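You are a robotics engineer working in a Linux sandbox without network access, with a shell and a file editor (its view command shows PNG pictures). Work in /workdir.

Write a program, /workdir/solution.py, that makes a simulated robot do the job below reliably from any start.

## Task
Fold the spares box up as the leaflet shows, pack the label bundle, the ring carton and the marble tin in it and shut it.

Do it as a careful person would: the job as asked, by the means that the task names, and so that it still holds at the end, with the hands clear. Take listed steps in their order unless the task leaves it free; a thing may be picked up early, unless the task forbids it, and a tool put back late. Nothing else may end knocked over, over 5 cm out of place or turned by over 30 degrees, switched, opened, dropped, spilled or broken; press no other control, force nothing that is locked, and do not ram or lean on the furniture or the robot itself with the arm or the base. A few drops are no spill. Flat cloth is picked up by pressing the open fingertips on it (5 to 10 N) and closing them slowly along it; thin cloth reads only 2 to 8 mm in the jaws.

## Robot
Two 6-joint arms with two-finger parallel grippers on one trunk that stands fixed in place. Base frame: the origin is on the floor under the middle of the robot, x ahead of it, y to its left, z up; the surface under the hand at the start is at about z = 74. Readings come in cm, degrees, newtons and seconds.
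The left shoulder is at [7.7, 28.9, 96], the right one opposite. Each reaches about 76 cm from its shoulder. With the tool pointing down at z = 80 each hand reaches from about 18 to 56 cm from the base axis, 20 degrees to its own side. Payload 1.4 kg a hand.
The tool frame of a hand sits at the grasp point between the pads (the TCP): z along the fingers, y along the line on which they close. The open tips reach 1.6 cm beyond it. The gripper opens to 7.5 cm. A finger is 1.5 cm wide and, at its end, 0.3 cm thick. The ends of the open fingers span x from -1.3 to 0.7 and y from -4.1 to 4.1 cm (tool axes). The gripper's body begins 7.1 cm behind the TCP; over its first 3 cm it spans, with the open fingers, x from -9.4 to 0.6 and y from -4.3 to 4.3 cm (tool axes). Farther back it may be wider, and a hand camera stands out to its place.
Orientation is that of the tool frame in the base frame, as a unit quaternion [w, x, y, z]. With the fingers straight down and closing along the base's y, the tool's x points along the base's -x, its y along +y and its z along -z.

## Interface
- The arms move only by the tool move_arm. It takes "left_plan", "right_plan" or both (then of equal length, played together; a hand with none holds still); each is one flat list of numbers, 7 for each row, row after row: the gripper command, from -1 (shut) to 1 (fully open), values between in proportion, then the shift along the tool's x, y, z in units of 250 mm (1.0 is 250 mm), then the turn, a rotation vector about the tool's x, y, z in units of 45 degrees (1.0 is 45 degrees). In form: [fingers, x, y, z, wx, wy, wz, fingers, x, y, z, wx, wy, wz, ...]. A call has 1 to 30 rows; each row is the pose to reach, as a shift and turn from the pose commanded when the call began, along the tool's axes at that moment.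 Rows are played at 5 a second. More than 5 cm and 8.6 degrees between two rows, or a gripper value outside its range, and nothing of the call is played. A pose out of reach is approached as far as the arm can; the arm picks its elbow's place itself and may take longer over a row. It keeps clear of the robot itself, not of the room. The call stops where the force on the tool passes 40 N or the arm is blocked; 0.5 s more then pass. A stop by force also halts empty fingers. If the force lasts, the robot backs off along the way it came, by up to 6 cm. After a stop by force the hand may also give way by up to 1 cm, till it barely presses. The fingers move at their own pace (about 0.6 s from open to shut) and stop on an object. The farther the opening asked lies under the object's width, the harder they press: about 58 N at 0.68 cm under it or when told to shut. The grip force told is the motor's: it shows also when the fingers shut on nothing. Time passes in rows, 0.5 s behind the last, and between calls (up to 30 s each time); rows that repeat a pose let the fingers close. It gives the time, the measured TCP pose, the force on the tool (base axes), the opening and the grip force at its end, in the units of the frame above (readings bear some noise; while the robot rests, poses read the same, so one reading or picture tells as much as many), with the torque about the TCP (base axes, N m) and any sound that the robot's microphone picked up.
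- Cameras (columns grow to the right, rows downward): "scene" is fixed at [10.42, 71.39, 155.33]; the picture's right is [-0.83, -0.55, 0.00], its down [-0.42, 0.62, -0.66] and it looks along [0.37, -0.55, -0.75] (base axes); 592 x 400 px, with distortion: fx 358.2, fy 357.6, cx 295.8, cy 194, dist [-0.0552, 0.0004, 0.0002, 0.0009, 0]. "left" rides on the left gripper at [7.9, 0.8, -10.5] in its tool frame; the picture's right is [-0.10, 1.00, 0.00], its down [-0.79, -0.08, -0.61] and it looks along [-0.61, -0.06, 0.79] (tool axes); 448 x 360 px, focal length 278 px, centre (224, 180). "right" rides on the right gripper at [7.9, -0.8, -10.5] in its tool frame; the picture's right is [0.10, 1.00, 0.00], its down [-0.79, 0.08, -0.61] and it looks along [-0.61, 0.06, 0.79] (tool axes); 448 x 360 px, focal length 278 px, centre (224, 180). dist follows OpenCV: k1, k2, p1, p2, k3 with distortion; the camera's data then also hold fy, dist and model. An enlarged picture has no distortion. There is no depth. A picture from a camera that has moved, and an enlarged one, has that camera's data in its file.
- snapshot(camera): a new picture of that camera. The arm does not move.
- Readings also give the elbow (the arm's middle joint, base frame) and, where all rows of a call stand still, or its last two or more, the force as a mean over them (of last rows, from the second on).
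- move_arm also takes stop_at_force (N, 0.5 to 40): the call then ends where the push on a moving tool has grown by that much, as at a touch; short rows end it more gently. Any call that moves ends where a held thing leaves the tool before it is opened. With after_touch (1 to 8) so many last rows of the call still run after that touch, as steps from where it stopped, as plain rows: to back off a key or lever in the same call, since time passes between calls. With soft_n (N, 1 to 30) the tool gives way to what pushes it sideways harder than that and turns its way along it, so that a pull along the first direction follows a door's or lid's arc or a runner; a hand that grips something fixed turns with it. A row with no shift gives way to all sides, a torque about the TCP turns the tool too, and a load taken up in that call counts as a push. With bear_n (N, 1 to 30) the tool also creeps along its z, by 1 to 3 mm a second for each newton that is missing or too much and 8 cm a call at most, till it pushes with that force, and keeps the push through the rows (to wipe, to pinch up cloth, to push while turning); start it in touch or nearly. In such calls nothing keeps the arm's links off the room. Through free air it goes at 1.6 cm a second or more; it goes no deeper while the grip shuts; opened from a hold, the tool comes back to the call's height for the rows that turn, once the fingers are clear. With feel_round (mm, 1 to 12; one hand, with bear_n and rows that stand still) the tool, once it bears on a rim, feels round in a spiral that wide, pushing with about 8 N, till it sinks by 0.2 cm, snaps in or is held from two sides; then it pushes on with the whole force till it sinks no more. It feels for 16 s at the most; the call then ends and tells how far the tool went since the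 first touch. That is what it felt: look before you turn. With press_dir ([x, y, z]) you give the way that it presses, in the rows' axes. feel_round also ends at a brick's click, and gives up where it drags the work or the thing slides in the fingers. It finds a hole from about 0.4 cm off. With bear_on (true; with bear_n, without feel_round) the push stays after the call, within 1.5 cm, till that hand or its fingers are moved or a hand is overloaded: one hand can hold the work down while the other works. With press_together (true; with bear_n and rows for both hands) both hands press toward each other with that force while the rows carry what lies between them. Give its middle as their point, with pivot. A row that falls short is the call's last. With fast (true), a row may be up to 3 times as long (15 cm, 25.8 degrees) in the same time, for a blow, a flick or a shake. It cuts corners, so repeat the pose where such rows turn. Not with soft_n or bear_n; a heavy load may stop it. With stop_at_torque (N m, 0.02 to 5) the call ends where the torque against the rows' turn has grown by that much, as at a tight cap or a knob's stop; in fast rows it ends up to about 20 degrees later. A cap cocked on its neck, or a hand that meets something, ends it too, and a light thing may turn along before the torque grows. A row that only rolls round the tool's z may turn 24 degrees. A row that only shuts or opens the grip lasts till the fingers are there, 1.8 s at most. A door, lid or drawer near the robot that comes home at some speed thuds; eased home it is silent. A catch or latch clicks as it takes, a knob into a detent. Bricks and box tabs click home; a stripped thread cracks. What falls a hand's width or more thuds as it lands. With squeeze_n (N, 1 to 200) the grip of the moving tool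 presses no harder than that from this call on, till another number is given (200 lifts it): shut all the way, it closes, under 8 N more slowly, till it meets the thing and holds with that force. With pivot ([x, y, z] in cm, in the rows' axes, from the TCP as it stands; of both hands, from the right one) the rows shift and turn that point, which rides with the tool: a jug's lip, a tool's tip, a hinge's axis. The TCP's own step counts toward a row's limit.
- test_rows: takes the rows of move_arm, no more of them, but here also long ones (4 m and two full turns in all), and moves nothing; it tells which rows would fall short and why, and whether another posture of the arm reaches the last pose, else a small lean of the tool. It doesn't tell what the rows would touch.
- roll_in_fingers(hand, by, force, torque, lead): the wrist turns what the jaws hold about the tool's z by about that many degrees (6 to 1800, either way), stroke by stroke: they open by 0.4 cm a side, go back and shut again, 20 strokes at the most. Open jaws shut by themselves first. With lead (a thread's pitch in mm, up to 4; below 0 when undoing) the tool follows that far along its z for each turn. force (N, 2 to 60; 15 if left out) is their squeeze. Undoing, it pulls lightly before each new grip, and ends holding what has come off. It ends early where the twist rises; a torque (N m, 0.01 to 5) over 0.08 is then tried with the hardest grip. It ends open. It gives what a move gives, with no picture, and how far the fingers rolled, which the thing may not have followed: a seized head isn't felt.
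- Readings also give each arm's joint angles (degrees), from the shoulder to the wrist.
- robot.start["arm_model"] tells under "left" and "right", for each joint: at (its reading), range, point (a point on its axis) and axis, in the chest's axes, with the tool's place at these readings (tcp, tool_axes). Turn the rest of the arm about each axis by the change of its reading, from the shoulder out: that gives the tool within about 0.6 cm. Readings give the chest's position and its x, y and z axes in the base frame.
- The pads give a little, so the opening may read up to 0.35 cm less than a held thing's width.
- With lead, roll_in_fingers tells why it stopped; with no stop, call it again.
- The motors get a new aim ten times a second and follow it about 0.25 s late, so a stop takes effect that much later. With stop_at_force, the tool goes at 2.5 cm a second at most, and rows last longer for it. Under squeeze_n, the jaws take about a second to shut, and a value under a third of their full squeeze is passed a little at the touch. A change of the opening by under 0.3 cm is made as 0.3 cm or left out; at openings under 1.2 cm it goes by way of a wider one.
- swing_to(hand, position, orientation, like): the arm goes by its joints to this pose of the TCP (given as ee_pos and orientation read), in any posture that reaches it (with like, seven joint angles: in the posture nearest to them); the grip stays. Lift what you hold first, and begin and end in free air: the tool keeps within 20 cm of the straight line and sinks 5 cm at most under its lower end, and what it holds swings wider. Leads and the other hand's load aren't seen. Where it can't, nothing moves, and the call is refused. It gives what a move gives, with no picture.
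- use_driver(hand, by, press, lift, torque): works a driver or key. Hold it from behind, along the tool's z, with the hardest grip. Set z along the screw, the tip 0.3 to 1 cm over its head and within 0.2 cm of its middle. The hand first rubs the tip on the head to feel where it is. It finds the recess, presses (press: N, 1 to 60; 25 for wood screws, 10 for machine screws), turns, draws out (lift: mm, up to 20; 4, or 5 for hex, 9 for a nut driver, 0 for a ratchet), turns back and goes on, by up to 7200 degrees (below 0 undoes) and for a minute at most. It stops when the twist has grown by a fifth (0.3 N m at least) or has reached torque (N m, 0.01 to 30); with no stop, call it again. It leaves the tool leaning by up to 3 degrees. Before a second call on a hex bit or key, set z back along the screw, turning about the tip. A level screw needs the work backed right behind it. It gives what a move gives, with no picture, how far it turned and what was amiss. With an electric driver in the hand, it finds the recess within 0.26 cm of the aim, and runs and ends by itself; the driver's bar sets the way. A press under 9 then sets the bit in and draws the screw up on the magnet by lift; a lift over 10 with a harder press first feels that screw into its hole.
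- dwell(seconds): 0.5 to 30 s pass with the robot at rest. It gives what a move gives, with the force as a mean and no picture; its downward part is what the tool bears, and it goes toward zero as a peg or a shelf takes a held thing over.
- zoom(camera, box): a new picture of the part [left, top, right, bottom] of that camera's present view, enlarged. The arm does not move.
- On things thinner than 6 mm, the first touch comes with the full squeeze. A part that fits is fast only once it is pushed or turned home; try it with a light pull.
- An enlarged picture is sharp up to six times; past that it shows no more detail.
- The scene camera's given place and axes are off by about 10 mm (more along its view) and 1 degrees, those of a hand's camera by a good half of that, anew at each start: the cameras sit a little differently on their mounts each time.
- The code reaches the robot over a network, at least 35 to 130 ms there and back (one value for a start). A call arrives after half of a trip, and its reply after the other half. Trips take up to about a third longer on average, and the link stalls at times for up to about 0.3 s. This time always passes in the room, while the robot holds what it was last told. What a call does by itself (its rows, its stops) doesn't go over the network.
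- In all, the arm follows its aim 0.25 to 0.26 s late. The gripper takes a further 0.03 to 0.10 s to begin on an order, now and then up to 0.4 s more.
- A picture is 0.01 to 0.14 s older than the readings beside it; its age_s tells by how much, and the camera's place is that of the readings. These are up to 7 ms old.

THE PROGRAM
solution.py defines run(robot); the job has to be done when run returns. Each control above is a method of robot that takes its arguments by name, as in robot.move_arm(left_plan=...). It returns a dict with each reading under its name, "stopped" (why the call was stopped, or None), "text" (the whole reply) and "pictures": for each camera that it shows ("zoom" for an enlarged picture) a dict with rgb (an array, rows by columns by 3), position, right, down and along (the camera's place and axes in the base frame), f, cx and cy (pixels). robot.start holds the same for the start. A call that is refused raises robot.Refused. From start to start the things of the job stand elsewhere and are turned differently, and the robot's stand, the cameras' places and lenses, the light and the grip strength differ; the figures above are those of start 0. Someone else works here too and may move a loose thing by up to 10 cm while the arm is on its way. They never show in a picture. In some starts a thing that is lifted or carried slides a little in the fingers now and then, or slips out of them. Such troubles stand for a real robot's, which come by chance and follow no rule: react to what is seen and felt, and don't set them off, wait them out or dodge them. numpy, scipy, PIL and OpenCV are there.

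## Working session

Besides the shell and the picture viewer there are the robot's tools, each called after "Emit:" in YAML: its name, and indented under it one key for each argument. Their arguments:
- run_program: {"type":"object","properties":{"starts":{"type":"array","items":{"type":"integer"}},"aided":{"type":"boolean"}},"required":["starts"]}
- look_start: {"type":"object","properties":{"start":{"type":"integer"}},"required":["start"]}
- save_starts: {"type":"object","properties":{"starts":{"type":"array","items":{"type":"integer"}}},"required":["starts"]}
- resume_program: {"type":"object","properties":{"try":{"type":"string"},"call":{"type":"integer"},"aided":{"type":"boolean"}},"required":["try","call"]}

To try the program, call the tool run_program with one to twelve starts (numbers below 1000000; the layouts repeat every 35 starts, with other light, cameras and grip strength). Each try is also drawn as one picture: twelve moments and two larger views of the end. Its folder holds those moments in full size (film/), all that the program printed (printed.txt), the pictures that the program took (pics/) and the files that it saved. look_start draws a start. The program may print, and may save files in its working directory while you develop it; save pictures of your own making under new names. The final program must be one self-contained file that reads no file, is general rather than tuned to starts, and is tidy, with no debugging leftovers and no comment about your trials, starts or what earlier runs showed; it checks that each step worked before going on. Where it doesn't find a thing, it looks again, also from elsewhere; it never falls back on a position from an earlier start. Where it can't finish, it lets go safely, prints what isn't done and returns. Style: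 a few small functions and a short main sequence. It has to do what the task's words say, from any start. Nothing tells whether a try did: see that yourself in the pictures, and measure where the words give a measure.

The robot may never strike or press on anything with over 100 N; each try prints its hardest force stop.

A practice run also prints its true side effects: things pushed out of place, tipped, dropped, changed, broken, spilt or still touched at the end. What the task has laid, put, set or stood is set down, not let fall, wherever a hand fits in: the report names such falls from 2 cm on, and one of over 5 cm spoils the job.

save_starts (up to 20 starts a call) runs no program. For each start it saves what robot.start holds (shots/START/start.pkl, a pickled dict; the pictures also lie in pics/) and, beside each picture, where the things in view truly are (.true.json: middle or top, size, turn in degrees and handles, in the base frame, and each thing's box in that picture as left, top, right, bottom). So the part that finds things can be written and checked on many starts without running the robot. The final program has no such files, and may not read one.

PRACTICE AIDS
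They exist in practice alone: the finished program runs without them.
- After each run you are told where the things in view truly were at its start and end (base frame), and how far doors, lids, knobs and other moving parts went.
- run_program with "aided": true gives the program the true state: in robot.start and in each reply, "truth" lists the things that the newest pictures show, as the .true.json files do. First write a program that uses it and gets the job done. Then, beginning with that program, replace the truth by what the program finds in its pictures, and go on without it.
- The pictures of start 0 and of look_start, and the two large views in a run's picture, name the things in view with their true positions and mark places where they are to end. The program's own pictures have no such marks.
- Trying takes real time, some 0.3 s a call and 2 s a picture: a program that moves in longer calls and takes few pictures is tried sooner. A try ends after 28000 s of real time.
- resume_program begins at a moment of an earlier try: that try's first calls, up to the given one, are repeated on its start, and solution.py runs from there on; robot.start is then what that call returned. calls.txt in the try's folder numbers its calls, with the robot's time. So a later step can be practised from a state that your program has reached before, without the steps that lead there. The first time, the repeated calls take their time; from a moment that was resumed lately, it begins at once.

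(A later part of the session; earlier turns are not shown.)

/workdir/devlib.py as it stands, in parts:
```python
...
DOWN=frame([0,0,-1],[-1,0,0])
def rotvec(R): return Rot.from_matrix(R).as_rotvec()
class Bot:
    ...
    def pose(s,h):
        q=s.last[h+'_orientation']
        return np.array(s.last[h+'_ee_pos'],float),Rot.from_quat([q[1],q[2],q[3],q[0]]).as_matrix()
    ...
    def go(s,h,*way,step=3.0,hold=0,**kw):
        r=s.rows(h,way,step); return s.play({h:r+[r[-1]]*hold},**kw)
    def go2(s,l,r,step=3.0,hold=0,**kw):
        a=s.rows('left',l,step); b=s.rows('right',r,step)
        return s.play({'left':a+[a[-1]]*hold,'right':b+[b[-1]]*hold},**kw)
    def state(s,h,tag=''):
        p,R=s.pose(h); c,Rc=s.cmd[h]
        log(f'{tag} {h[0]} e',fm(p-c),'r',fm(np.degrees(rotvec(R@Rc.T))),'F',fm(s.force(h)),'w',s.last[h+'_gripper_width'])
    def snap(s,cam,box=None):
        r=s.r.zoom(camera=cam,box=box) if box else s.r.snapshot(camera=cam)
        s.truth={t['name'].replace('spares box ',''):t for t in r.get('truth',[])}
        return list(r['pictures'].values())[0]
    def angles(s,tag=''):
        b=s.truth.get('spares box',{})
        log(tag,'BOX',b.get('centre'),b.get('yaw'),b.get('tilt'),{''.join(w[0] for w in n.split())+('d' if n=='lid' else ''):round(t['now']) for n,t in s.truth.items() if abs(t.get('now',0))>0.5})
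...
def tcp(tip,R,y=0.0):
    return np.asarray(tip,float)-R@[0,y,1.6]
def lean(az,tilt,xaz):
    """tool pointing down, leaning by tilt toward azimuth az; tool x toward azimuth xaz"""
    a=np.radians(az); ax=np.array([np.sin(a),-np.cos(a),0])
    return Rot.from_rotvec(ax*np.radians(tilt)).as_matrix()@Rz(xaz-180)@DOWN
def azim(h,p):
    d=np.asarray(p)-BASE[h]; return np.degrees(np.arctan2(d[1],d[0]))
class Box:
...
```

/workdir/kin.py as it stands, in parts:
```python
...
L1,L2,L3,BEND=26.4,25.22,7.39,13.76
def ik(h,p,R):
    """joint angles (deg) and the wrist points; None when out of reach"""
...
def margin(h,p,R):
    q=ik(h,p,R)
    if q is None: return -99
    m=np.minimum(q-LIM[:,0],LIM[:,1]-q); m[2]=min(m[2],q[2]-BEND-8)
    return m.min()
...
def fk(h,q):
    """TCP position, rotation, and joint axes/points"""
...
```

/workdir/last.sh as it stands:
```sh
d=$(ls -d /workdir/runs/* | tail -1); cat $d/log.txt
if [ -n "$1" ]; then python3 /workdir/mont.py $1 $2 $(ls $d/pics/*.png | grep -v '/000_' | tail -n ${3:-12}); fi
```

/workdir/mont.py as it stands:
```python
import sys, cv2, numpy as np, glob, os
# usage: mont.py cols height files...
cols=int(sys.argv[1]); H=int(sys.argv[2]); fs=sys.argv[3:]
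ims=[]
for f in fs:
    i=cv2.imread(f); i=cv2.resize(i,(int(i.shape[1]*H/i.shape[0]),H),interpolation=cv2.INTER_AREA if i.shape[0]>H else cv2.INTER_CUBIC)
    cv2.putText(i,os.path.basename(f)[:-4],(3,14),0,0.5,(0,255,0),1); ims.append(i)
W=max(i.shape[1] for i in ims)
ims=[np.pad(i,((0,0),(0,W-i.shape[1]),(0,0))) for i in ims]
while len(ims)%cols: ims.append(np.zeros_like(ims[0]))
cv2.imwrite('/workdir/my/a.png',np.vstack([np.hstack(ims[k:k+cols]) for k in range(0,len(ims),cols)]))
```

Emit:
resume_program:
  try: "runs/013_start14"
  call: 11
  aided: true

```text
start 14: the program ran to its end; ended at 37 s after 17 calls; force stops 0; side effects: sp box left side is still touched; picture: runs/015_start14/film.png
truly, at the start (base frame, cm): spares box middle [43.5, 12.6, 74.1], turned -3.0 degrees; label bundle middle [59.5, -14.6, 74.9], turned 75.0 degrees; spares box inside top [43.5, 12.8, 74.3], turned -3.0 degrees; ring carton middle [45.4, -14.7, 75.0], turned 28.0 degrees; marble tin middle [40.1, -25.0, 75.0], turned -162.0 degrees; spares box left side middle [30.7, 13.3, 74.1], turned to 0.0 degrees (shut 90.0, open 0.0); spares box left back ear middle [31.3, 23.8, 74.1], turned to 0.0 degrees (shut 90.0, open 0.0); spares box left front ear middle [30.1, 2.8, 74.1], turned to -0.0 degrees (shut 90.0, open 0.0); spares box back wall middle [44.1, 23.2, 74.1], turned to -0.0 degrees (shut 90.0, open 0.0); big gear middle [39.4, -36.5, 77.0], turned -90.0 degrees; spares box front wall middle [42.9, 2.0, 74.1], turned to -0.0 degrees (shut 90.0, open 0.0); spares box wall top middle [42.7, -0.9, 74.1], turned to -0.0 degrees (shut 90.0, open 0.0); spares box left lid wing middle [33.0, 34.2, 74.1], turned to 0.0 degrees (shut 90.0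, open 0.0); gear guard middle [40.4, -61.0, 75.2], turned -90.0 degrees; spares box inner wall middle [42.5, -3.9, 74.1], turned to -0.0 degrees (shut 90.0, open 0.0); spares box lid middle [44.7, 33.2, 74.1], turned to 0.0 degrees (shut 90.0, open 0.0)
truly, at the end (base frame, cm): spares box middle [41.0, 8.4, 74.1], turned -1.0 degrees; label bundle middle [59.5, -14.6, 74.9], turned 75.0 degrees; spares box inside top [41.0, 8.5, 74.3], turned -1.0 degrees; ring carton middle [45.3, -15.0, 75.0], turned 26.0 degrees; marble tin middle [40.1, -25.0, 75.0], turned -162.0 degrees; spares box left side middle [28.2, 8.5, 74.1], turned to -0.0 degrees (shut 90.0, open 0.0); spares box left back ear middle [28.4, 19.0, 74.2], turned to 0.0 degrees (shut 90.0, open 0.0); spares box left front ear middle [28.1, -2.0, 74.2], turned to 0.0 degrees (shut 90.0, open 0.0); spares box back wall middle [41.2, 18.9, 74.2], turned to 0.0 degrees (shut 90.0, open 0.0); spares box front wall middle [40.9, -2.2, 74.2], turned to 0.0 degrees (shut 90.0, open 0.0); spares box wall top middle [40.8, -5.2, 74.2], turned to 0.0 degrees (shut 90.0, open 0.0); spares box left lid wing middle [29.6, 29.5, 74.2], turned to 0.0 degrees (shut 90.0, open 0.0); spares box inner wall middle [40.8, -8.1, 74.2], turned to 0.0 degrees (shut 90.0, open 0.0); spares box lid middle [41.3, 29.0, 74.2], turned to -0.0 degrees (shut 90.0, open 0.0); spares box right side middle [53.8, 8.2, 74.2], turned to 0.0 degrees (shut 90.0, open 0.0); big gear middle [39.4, -36.5, 77.0], turned -90.0 degrees
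truly, parts that move: spares box left side turns from 90 (shut) to 0 (open) degrees: 0 at the start, -0.2 to 5 on the way, -0 at the end; spares box left back ear turns from 90 (shut) to 0 (open) degrees: 0 at the start, 0 to 0 on the way, 0 at the end; spares box left front ear turns from 90 (shut) to 0 (open) degrees: -0 at the start, -0 to -0 on the way, 0 at the end; spares box back wall turns from 90 (shut) to 0 (open) degrees: -0 at the start, -0 to -0 on the way, 0 at the end; spares box front wall turns from 90 (shut) to 0 (open) degrees: -0 at the start, -0 to -0 on the way, 0 at the end; spares box wall top turns from 90 (shut) to 0 (open) degrees: -0 at the start, -0 to -0 on the way, 0 at the end; spares box left lid wing turns from 90 (shut) to 0 (open) degrees: 0 at the start, 0 to 0 on the way, 0 at the end; spares box inner wall turns from 90 (shut) to 0 (open) degrees: -0 at the start, -0 to -0 on the way, 0 at the end
```

```bash
cd /workdir; ./last.sh 4 240 8 | cut -c1-130
```

```text
down l e 0.2,-0.2,2.0 r -0.6,-0.1,0.3 F -2.5,0.3,8.0 w 7.49
 BOX [39.8, 8.1, 74.1] -3.0 0 {}
sq l e 0.2,-0.3,2.0 r -0.4,-0.8,0.3 F -3.5,1.1,8.3 w 6.67
 BOX [39.8, 8.1, 74.1] -3.0 0 {}
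3 l e 0.2,-0.3,1.9 r -0.2,-1.6,0.1 F -4.0,1.2,7.5 w 6.29
 BOX [40.1, 8.1, 74.1] -3.0 0 {'ls': 5}
-3 l e 0.4,-0.4,1.8 r -0.8,-1.7,-0.3 F -3.3,0.8,6.3 w 4.15
 BOX [40.7, 8.1, 74.2] -2.0 0 {'ls': 1}
-9 l e 0.4,-0.4,1.6 r -1.0,-1.4,-0.3 F -2.5,1.1,3.7 w 0.0
 BOX [40.2, 8.1, 74.2] -2.0 0 {}
-15 l e -1.1,-0.2,1.8 r -0.2,1.7,0.5 F -4.3,1.2,4.3 w 0.0
 BOX [40.5, 8.3, 74.2] -1.0 0 {}
-22 l e -0.7,-0.2,1.9 r 0.2,1.0,0.6 F -3.7,1.6,4.1 w 0.0
 BOX [41.0, 8.3, 74.1] -1.0 0 {}
open l e -0.5,-0.4,2.0 r -0.8,2.4,0.2 F 1.9,-2.9,6.4 w 7.46
 BOX [41.0, 8.4, 74.1] -1.0 0 {}
```

View /workdir/my/a.png

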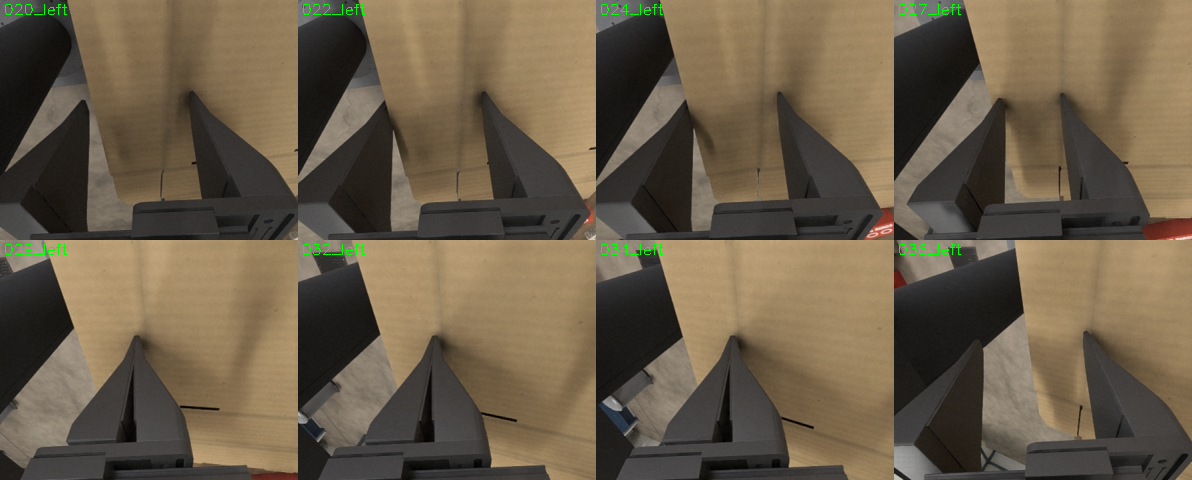

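```bash
cd /workdir; cat > solution.py <<'E'
import sys; sys.path.insert(0,'/workdir')
from devlib import *
def run(robot):
    b=Bot(robot); B=Box([44.7,16.2],-4)
    def Rg(x,z,tag=None,st=0.6,t=22):
        R=lean(B.yaw,t,B.yaw-90); yb=3.75*np.sign(R[:,1]@-B.R[:,0])
        b.go('right',(tcp(B(x,-1,z),R,yb),R),step=st,hold=2)
        if tag: b.state('right',(x,z)); b.snap('right'); b.angles()
    Rl=lean(0,0,B.yaw-90)
    b.go('left',(tcp(B(3,9,4),Rl),Rl,1),hold=1)
    b.go('left',(tcp(B(3,9,-3),Rl),Rl,1),step=1,hold=2); b.state('left')
    Rg(-16.0,5,st=3); Rg(-16.0,0.2,1)
    Rg(-15,0.4,1); Rg(-12.5,0.7,1); Rg(-11.5,2,1); Rg(-11,3,1);Rg(-10,3,1); Rg(-8.5,3,1,t=10); Rg(-15,3,1,t=10)
E
```

```text
(no output)
```

Emit:
run_program:
  starts: [19]
  aided: true

```text
start 19: the program ran to its end; ended at 19 s after 19 calls; force stops 0; side effects: sp box back is still touched; sp box left side is still touched; picture: runs/016_start19/film.png
truly, at the start (base frame, cm): spares box middle [44.7, 16.2, 74.1], turned -4.0 degrees; label bundle middle [55.2, -19.2, 74.9], turned -164.0 degrees; spares box inside top [44.7, 16.3, 74.3], turned -4.0 degrees; ring carton middle [63.3, -8.6, 75.0], turned -128.0 degrees; marble tin middle [43.2, -15.2, 75.0], turned -51.0 degrees; spares box left side middle [31.9, 17.0, 74.1], turned to 0.0 degrees (shut 90.0, open 0.0); spares box left front ear middle [31.3, 6.5, 74.1], turned to -0.0 degrees (shut 90.0, open 0.0); spindle gear middle [43.9, -28.5, 77.5], turned -90.0 degrees; spares box front wall middle [44.1, 5.6, 74.1], turned to -0.0 degrees (shut 90.0, open 0.0); spares box left back ear middle [32.6, 27.5, 74.1], turned to 0.0 degrees (shut 90.0, open 0.0); big gear middle [34.4, -36.5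, 77.0], turned -90.0 degrees; spares box wall top middle [43.9, 2.6, 74.1], turned to -0.0 degrees (shut 90.0, open 0.0); spindle gear middle [52.4, -28.5, 77.5], turned -90.0 degrees; spares box inner wall middle [43.7, -0.3, 74.1], turned to -0.0 degrees (shut 90.0, open 0.0); spares box back wall middle [45.4, 26.7, 74.1], turned to -0.0 degrees (shut 90.0, open 0.0); idler gear middle [45.4, -37.5, 75.4], turned -90.0 degrees
truly, at the end (base frame, cm): spares box middle [44.7, 16.2, 74.1], turned -4.0 degrees; label bundle middle [55.2, -19.2, 74.9], turned -164.0 degrees; spares box inside top [44.8, 16.3, 74.3], turned -4.0 degrees; marble tin middle [43.2, -15.2, 75.0], turned -51.0 degrees; spares box back wall middle [45.4, 26.7, 74.1], turned to -0.0 degrees (shut 90.0, open 0.0); spares box left side middle [32.0, 17.0, 74.1], turned to -0.0 degrees (shut 90.0, open 0.0); spares box left front ear middle [31.3, 6.5, 74.2], turned to 0.0 degrees (shut 90.0, open 0.0); spares box right back ear middle [58.2, 25.8, 74.2], turned to 0.0 degrees (shut 90.0, open 0.0); spares box lid middle [46.1, 36.7, 74.1], turned to 0.0 degrees (shut 90.0, open 0.0); spares box right side middle [57.5, 15.3, 74.2], turned to 0.0 degrees (shut 90.0, open 0.0); spares box front wall middle [44.1, 5.6, 74.2], turned to -0.0 degrees (shut 90.0, open 0.0); spares box left back ear middle [32.6, 27.5, 74.2], turned to 0.0 degrees (shut 90.0, open 0.0); spares box right lid wing middle [57.8, 36.3, 74.2], turned to 0.0 degrees (shut 90.0, open 0.0); spares box wall top middle [43.9, 2.6, 74.1], turned to 0.0 degrees (shut 90.0, open 0.0); spares box inner wall middle [43.7, -0.3, 74.2], turned to 0.0 degrees (shut 90.0, open 0.0); spares box left lid wing middle [34.4, 37.8,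 74.2], turned to 0.0 degrees (shut 90.0, open 0.0)
truly, parts that move: spares box left side turns from 90 (shut) to 0 (open) degrees: 0 at the start, 0 to 0 on the way, -0 at the end; spares box left front ear turns from 90 (shut) to 0 (open) degrees: -0 at the start, -0 to -0 on the way, 0 at the end; spares box front wall turns from 90 (shut) to 0 (open) degrees: -0 at the start, -0 to -0 on the way, -0 at the end; spares box left back ear turns from 90 (shut) to 0 (open) degrees: 0 at the start, 0 to 0 on the way, 0 at the end; spares box wall top turns from 90 (shut) to 0 (open) degrees: -0 at the start, -0 to -0 on the way, 0 at the end; spares box inner wall turns from 90 (shut) to 0 (open) degrees: -0 at the start, -0 to -0 on the way, 0 at the end; spares box back wall turns from 90 (shut) to 0 (open) degrees: -0 at the start, -0 to -0 on the way, -0 at the end; spares box right back ear turns from 90 (shut) to 0 (open) degrees: 0 at the start, 0 to 0 on the way, 0 at the end
```

```bash
cd /workdir; ./last.sh 4 240 8 | cut -c1-130
```

```text
 l e 0.4,-0.1,3.2 r -0.6,-0.9,-0.4 F -2.7,1.5,13.5 w 7.51
  LIMIT right 31.5,16.1,81.9 None
  SHORT ["right hand(row 13: the arm can't take that pose from this posture; short by 1.6 cm and 4.0 degrees)"]
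  LIMIT right 31.6,15.1,81.9 None
(-16.0, 0.2) r e -0.1,-0.6,1.0 r -0.8,0.1,0.2 F -0.7,-1.8,1.7 w 7.51
 BOX [44.7, 16.2, 74.1] -4.0 0 {}
  LIMIT right 32.0,16.1,77.2 None
  SHORT ["right hand(row 2: the arm can't take that pose from this posture; short by 0.6 cm and 0.0 degrees)"]
(-15, 0.4) r e 0.0,0.0,0.0 r 0.0,0.0,0.0 F -1.3,-1.5,1.7 w 7.51
 BOX [44.7, 16.2, 74.1] -4.0 0 {}
  LIMIT right 32.3,15.5,78.0 None
  SHORT ["right hand(row 2: the arm can't take that pose from this posture; short by 0.6 cm and 0.0 degrees)"]
(-12.5, 0.7) r e 0.0,0.0,0.0 r 0.0,0.0,0.0 F -1.9,-0.8,1.7 w 7.51
 BOX [44.7, 16.2, 74.1] -4.0 0 {}
  LIMIT right 32.5,15.6,78.1 None
  SHORT ["right hand(row 1: the arm can't take that pose from this posture; short by 0.5 cm and 0.0 degrees)"]
(-11.5, 2) r e 0.0,0.0,0.0 r 0.0,0.0,0.0 F -1.5,-0.2,2.2 w 7.51
 BOX [44.7, 16.2, 74.1] -4.0 0 {}
  LIMIT right 32.6,15.6,78.2 None
  SHORT ["right hand(row 2: the arm can't take that pose from this posture; short by 0.6 cm and 0.0 degrees)"]
(-11, 3) r e 0.0,0.0,0.0 r 0.0,0.0,0.0 F -1.5,-0.7,2.1 w 7.51
 BOX [44.7, 16.2, 74.1] -4.0 0 {}
  LIMIT right 32.9,15.4,78.2 None
  SHORT ["right hand(row 2: the arm can't take that pose from this posture; short by 0.5 cm and 0.0 degrees)"]
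(-10, 3) r e 0.0,0.0,0.0 r 0.0,0.0,0.0 F -1.7,-0.2,2.0 w 7.51
 BOX [44.7, 16.2, 74.1] -4.0 0 {}
  LIMIT right 33.4,15.4,78.2 None
  SHORT ["right hand(row 1: the arm can't take that pose from this posture; short by 0.5 cm and 1.0 degrees)"]
(-8.5, 3) r e 0.0,0.0,0.0 r 0.0,0.0,0.0 F -1.8,-0.1,1.9 w 7.51
 BOX [44.7, 16.2, 74.1] -4.0 0 {}
  LIMIT right 32.9,15.6,78.4 None
  SHORT ["right hand(row 1: the arm can't take that pose from this posture; short by 0.4 cm and 3.0 degrees)"]
(-15, 3) r e 0.0,0.0,0.0 r 0.0,0.0,0.0 F -2.5,0.1,2.6 w 7.51
 BOX [44.7, 16.2, 74.1] -4.0 0 {}
```

View /workdir/my/a.png

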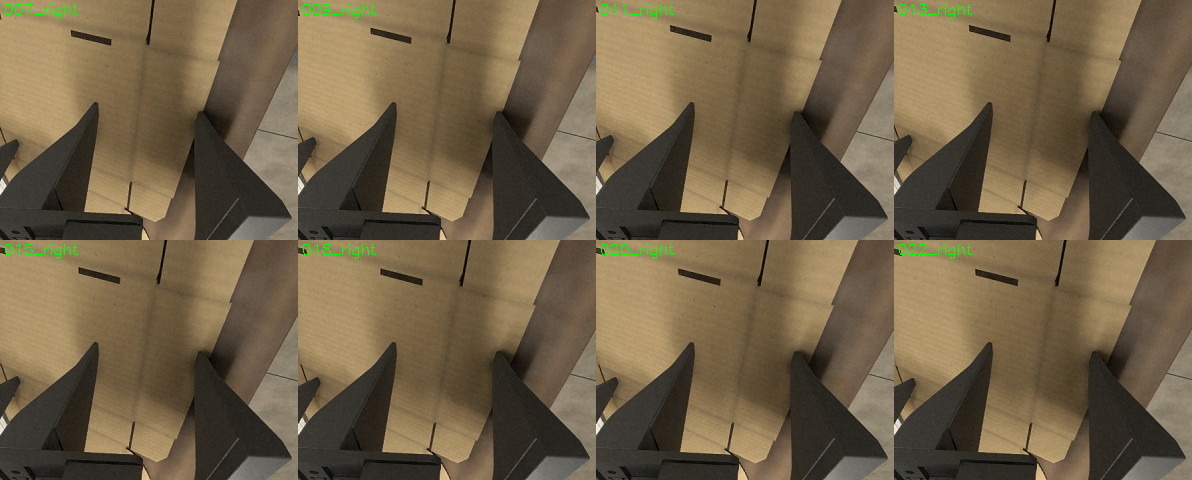

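```bash
cd /workdir; cat > solution.py <<'E'
import sys; sys.path.insert(0,'/workdir')
from devlib import *
def run(robot):
    b=Bot(robot); rng=np.random.default_rng(0); out=[]
    def row(h,p,R,g):
        p0,R0=b.cmd[h]; return [g,*(R0.T@(p-p0)/25),*(rotvec(R0.T@R)/(np.pi/4))]
    def rand(h,lo,hi):
        while True:
            p=rng.uniform(lo,hi); R=lean(azim(h,p)+rng.uniform(-90,90),rng.uniform(0,40),azim(h,p)+180+rng.uniform(-100,100))
            if margin(h,p,R)>5: return p,R
    b.go2([([34,32,88],DOWN,-1)],[([34,-32,88],DOWN,-1)],hold=2)
    for i in range(150):
        p,R=rand('left',[14,-5,75],[30,35,88])
        r=robot.test_rows(left_plan=[float(x) for x in row('left',p,R,-1)])
        out.append(('body',b.cmd['left'],(p,R),r['text']))
    for k in range(12):
        pr=rand('right',[32,-5,84],[42,5,86]); g=[-1,1][k%2]
        b.go2([([34,34,88],DOWN,g)],[(*pr,g)],hold=2)
        for i in range(15):
            p,R=rand('left',pr[0]+[-12,0,-3],pr[0]+[12,14,3])
            r=robot.test_rows(left_plan=[float(x) for x in row('left',p,R,g)])
            out.append(('arm',b.cmd['left'],(p,R),r['text'],b.pose('right'),g))
    pickle.dump(out,open('tests.pkl','wb'))
E
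cat > coll.py <<'E'
import numpy as np
from kin import *
from scipy.spatial import cKDTree
def _box(x,y,z,d=0.7):
    g=[np.linspace(a,b,max(2,int((b-a)/d)+2)) for a,b in (x,y,z)]
    return np.stack(np.meshgrid(*g),-1).reshape(-1,3)
def _cyl(a,b,r,d=0.8):
    a,b=np.array(a,float),np.array(b,float); z=(b-a)/np.linalg.norm(b-a); x=np.cross(z,[0.3,0.5,0.81]); x/=np.linalg.norm(x); y=np.cross(z,x)
    t=np.linspace(0,2*np.pi,int(6.3*r/d)+3,endpoint=False); s=np.linspace(0,1,int(np.linalg.norm(b-a)/d)+2)
    return (a+s[:,None,None]*(b-a)+r*(np.cos(t)[None,:,None]*x+np.sin(t)[None,:,None]*y)).reshape(-1,3)
H=[0,1,2.5,4.5,6,7,7.6]; XB=[-.7,-1.9,-3.2,-5,-7,-9.6,-9.6]; TH=[.25,.42,.7,1.5,2.1,2.4,2.4]
def finger(w,s):
    P=[]
    for h in np.linspace(0,7.6,20):
        xs=np.linspace(np.interp(h,H,XB),0.6,int((0.6-np.interp(h,H,XB))/0.5)+2)
        for y in (0,np.interp(h,H,TH)): P+=[(x,s*(w/2+y),1.6-h) for x in xs]
    return np.array(P)
_c={}
def hand(w):
    w=round(w*4)/4
    if w not in _c: _c[w]=dict(fp=finger(w,1),fm=finger(w,-1),body=np.vstack([_box((-9.5,.6),(-4.3,4.3),(-8.7,-7.1)),_box((-9.6,.6),(-2.4-w/2,2.4+w/2),(-7.1,-6)),_cyl((-4.43,0,-8.7),(-4.43,0,-18.5),2.9),_box((-9.5,-7.3),(-1.7,1.7),(-11,-8.7))]),
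        cam=np.vstack([_box((7.2,10.2),(-2,2),(-13.4,-10.4)),_cyl((-1.5,0,-12),(8,0,-12),.5)]))
    return _c[w]
def parts(h,p,R,w):
    out={k:v@R.T+p for k,v in hand(w).items()}
    q=ik(h,p,R)
    if q is not None:
        _,_,ax,pt=fk(h,q); n=np.cross(ax[1],(pt[4]-pt[3])/L3)
        out['wrist']=np.vstack([_cyl(pt[4]+2*n,pt[4]+7*n,2.9),_cyl(pt[3]-3.3*ax[1],pt[3]+3.3*ax[1],3),_cyl(pt[3],pt[4]+4*n,2.5)])
        out['fore']=_cyl(pt[2]+[0,0,2],pt[3],3.2,1.5)
    return out
def dist(A,B):
    best=(99,)
    for k,a in A.items():
        t=cKDTree(a)
        for l,b in B.items():
            d=t.query(b,distance_upper_bound=best[0])[0].min()
            if d<best[0]: best=(d,k,l)
    return best
E
```

```text
(no output)
```

Emit:
run_program:
  starts: [17]
  aided: true

```text
start 17: the program ran to its end; ended at 65 s after 343 calls; force stops 0; side effects: none; picture: runs/017_start17/film.png
truly, at the start (base frame, cm): spares box middle [37.7, 15.2, 74.1], turned -9.0 degrees; label bundle middle [38.2, -11.5, 74.9], turned -142.0 degrees; spares box inside top [37.8, 15.3, 74.3], turned -9.0 degrees; ring carton middle [27.7, -28.0, 75.0], turned -120.0 degrees; marble tin middle [27.5, -10.7, 75.0], turned -42.0 degrees; spares box back wall middle [39.4, 25.6, 74.1], turned to 0.0 degrees (shut 90.0, open 0.0); spares box left side middle [25.1, 17.2, 74.1], turned to 0.0 degrees (shut 90.0, open 0.0); spares box front wall middle [36.1, 4.7, 74.1], turned to -0.0 degrees (shut 90.0, open 0.0); spares box left back ear middle [26.7, 27.5, 74.1], turned to 0.0 degrees (shut 90.0, open 0.0); spares box wall top middle [35.6, 1.8, 74.1], turned to -0.0 degrees (shut 90.0, open 0.0); spares box right side middle [50.4, 13.2, 74.1], turned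 to 0.0 degrees (shut 90.0, open 0.0); spares box left front ear middle [23.4, 6.8, 74.1], turned to -0.0 degrees (shut 90.0, open 0.0); spares box inner wall middle [35.1, -1.1, 74.1], turned to 0.0 degrees (shut 90.0, open 0.0); spares box right back ear middle [52.0, 23.6, 74.1], turned to 0.0 degrees (shut 90.0, open 0.0); spares box right front ear middle [48.7, 2.8, 74.1], turned to -0.0 degrees (shut 90.0, open 0.0); spares box lid middle [40.9, 35.6, 74.1], turned to 0.0 degrees (shut 90.0, open 0.0)
truly, at the end (base frame, cm): spares box middle [37.7, 15.2, 74.1], turned -9.0 degrees; label bundle middle [38.2, -11.5, 74.9], turned -142.0 degrees; spares box inside top [37.8, 15.3, 74.3], turned -9.0 degrees; ring carton middle [27.7, -28.0, 75.0], turned -120.0 degrees; marble tin middle [27.5, -10.7, 75.0], turned -42.0 degrees; spares box inner wall middle [35.1, -1.1, 74.1], turned to 0.0 degrees (shut 90.0, open 0.0); spares box wall top middle [35.6, 1.8, 74.1], turned to -0.0 degrees (shut 90.0, open 0.0); spares box front wall middle [36.1, 4.7, 74.1], turned to -0.0 degrees (shut 90.0, open 0.0); spares box right front ear middle [48.7, 2.8, 74.1], turned to -0.0 degrees (shut 90.0, open 0.0); spares box left lid wing middle [29.4, 37.7, 74.1], turned to 0.0 degrees (shut 90.0, open 0.0); spares box lid middle [40.9, 35.6, 74.1], turned to 0.0 degrees (shut 90.0, open 0.0); spares box left back ear middle [26.7, 27.5, 74.1], turned to 0.0 degrees (shut 90.0, open 0.0); spares box back wall middle [39.4, 25.6, 74.1], turned to 0.0 degrees (shut 90.0, open 0.0); spares box lid flap middle [42.4, 45.0, 74.1], turned to -0.0 degrees (shut 90.0, open 0.0); spares box left front ear middle [23.4, 6.8, 74.1], turned to -0.0 degrees (shut 90.0, open 0.0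); spares box right side middle [50.4, 13.2, 74.1], turned to 0.0 degrees (shut 90.0, open 0.0)
truly, parts that move: spares box back wall turns from 90 (shut) to 0 (open) degrees: 0 at the start, 0 to 0 on the way, 0 at the end; spares box left side turns from 90 (shut) to 0 (open) degrees: 0 at the start, 0 to 0 on the way, 0 at the end; spares box front wall turns from 90 (shut) to 0 (open) degrees: -0 at the start, -0 to -0 on the way, -0 at the end; spares box left back ear turns from 90 (shut) to 0 (open) degrees: 0 at the start, 0 to 0 on the way, 0 at the end; spares box wall top turns from 90 (shut) to 0 (open) degrees: -0 at the start, -0 to -0 on the way, -0 at the end; spares box right side turns from 90 (shut) to 0 (open) degrees: 0 at the start, 0 to 0 on the way, 0 at the end; spares box left front ear turns from 90 (shut) to 0 (open) degrees: -0 at the start, -0 to -0 on the way, -0 at the end; spares box inner wall turns from 90 (shut) to 0 (open) degrees: 0 at the start, 0 to 0 on the way, 0 at the end
```

```bash
cd /workdir; d=$(ls -d runs/* | tail -1); cat $d/log.txt; python3 - $d <<'E'
import pickle,sys,re,collections
from coll import *
np.set_printoptions(precision=1,suppress=True,linewidth=150)
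T=pickle.load(open(sys.argv[1]+'/tests.pkl','rb'))
print(collections.Counter(re.sub(r'[\d.]+','#',t[3])[:90] for t in T))
ok=[];bad=[]
for t in T:
    if t[0]=='arm':
        w=7.5*(t[5]>0); d=dist(parts('left',*t[2],w),parts('right',*t[4],w))
        (bad if 'other arm' in t[3] else ok).append((round(d[0],1),)+d[1:])
print('ok',sorted(ok)[:14]); print('bad',sorted(bad)[-14:])
res=[]
for t in T:
    if t[0]=='body':
        P=parts('left',*t[2],0); A=np.vstack(list(P.values())); m=(A[:,2]>86)&(A[:,2]<92)
        res.append((round(A[m,0].min(),1),"body" in t[3],int(ik('left',*t[2])[2])))
print(sorted(res)[:70])
E
```

```text
Counter({'every row is in reach': 168, 'left hand would fall short: row # (row #: the arm would meet the other arm; short by # cm ': 104, "left hand would fall short: row # (row #: the arm would meet the robot's body; short by # ": 58})
ok [(np.float64(0.0), 'body', 'body'), (np.float64(0.0), 'body', 'body'), (np.float64(0.0), 'body', 'body'), (np.float64(0.0), 'body', 'body'), (np.float64(0.0), 'body', 'fp'), (np.float64(0.0), 'cam', 'body'), (np.float64(0.0), 'fm', 'body'), (np.float64(0.1), 'body', 'body'), (np.float64(0.1), 'body', 'body'), (np.float64(0.1), 'body', 'cam'), (np.float64(0.1), 'body', 'fp'), (np.float64(0.1), 'body', 'fp'), (np.float64(0.1), 'body', 'fp'), (np.float64(0.1), 'cam', 'body')]
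bad [(np.float64(0.1), 'fp', 'body'), (np.float64(0.1), 'fp', 'body'), (np.float64(0.1), 'fp', 'body'), (np.float64(0.1), 'fp', 'fm'), (np.float64(0.1), 'fp', 'fm'), (np.float64(0.2), 'body', 'body'), (np.float64(0.2), 'body', 'body'), (np.float64(0.2), 'cam', 'body'), (np.float64(0.2), 'fore', 'wrist'), (np.float64(0.6), 'body', 'body'), (np.float64(1.1), 'body', 'body'), (np.float64(2.3), 'cam', 'body'), (np.float64(2.8), 'body', 'cam'), (np.float64(3.9), 'fore', 'wrist')]
[(np.float64(-1.1), True, 167), (np.float64(-0.3), True, 157), (np.float64(0.9), True, 156), (np.float64(1.7), True, 146), (np.float64(2.3), True, 167), (np.float64(2.4), True, 148), (np.float64(2.9), True, 103), (np.float64(3.6), True, 123), (np.float64(3.6), True, 155), (np.float64(4.4), True, 113), (np.float64(5.0), True, 161), (np.float64(5.4), True, 128), (np.float64(6.1), True, 128), (np.float64(6.2), True, 114), (np.float64(6.2), True, 129), (np.float64(7.0), True, 155), (np.float64(7.5), True, 160), (np.float64(7.6), True, 152), (np.float64(7.7), True, 123), (np.float64(7.8), True, 161), (np.float64(7.8), True, 165), (np.float64(8.2), True, 154), (np.float64(8.3), True, 153), (np.float64(8.5), True, 160), (np.float64(8.6), True, 154), (np.float64(8.8), True, 128), (np.float64(8.8), True, 132), (np.float64(8.8), True, 158), (np.float64(9.0), True, 151), (np.float64(9.0), True, 154), (np.float64(9.7), True, 160), (np.float64(9.7), True, 164), (np.float64(10.1), True, 151), (np.float64(10.6), True, 146), (np.float64(10.6), True, 167), (np.float64(10.8), True, 154), (np.float64(10.9), False, 155), (np.float64(11.0), False, 128), (np.float64(11.0), True, 139), (np.float64(11.0), True, 158), (np.float64(11.2), False, 145), (np.float64(11.2), False, 153), (np.float64(11.4), True, 141), (np.float64(11.6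), False, 123), (np.float64(11.7), True, 159), (np.float64(11.9), True, 136), (np.float64(12.1), True, 153), (np.float64(12.1), True, 166), (np.float64(12.3), True, 160), (np.float64(12.6), False, 137), (np.float64(12.6), True, 168), (np.float64(12.7), False, 128), (np.float64(12.9), False, 136), (np.float64(12.9), True, 128), (np.float64(13.0), True, 156), (np.float64(13.1), True, 123), (np.float64(13.2), False, 151), (np.float64(13.2), False, 156), (np.float64(13.3), False, 158), (np.float64(13.5), True, 153), (np.float64(13.6), False, 122), (np.float64(13.6), False, 139), (np.float64(13.6), True, 147), (np.float64(13.7), True, 136), (np.float64(13.7), True, 143), (np.float64(13.7), True, 153), (np.float64(13.8), False, 148), (np.float64(13.9), False, 139), (np.float64(14.0), False, 143), (np.float64(14.1), False, 156)]
```

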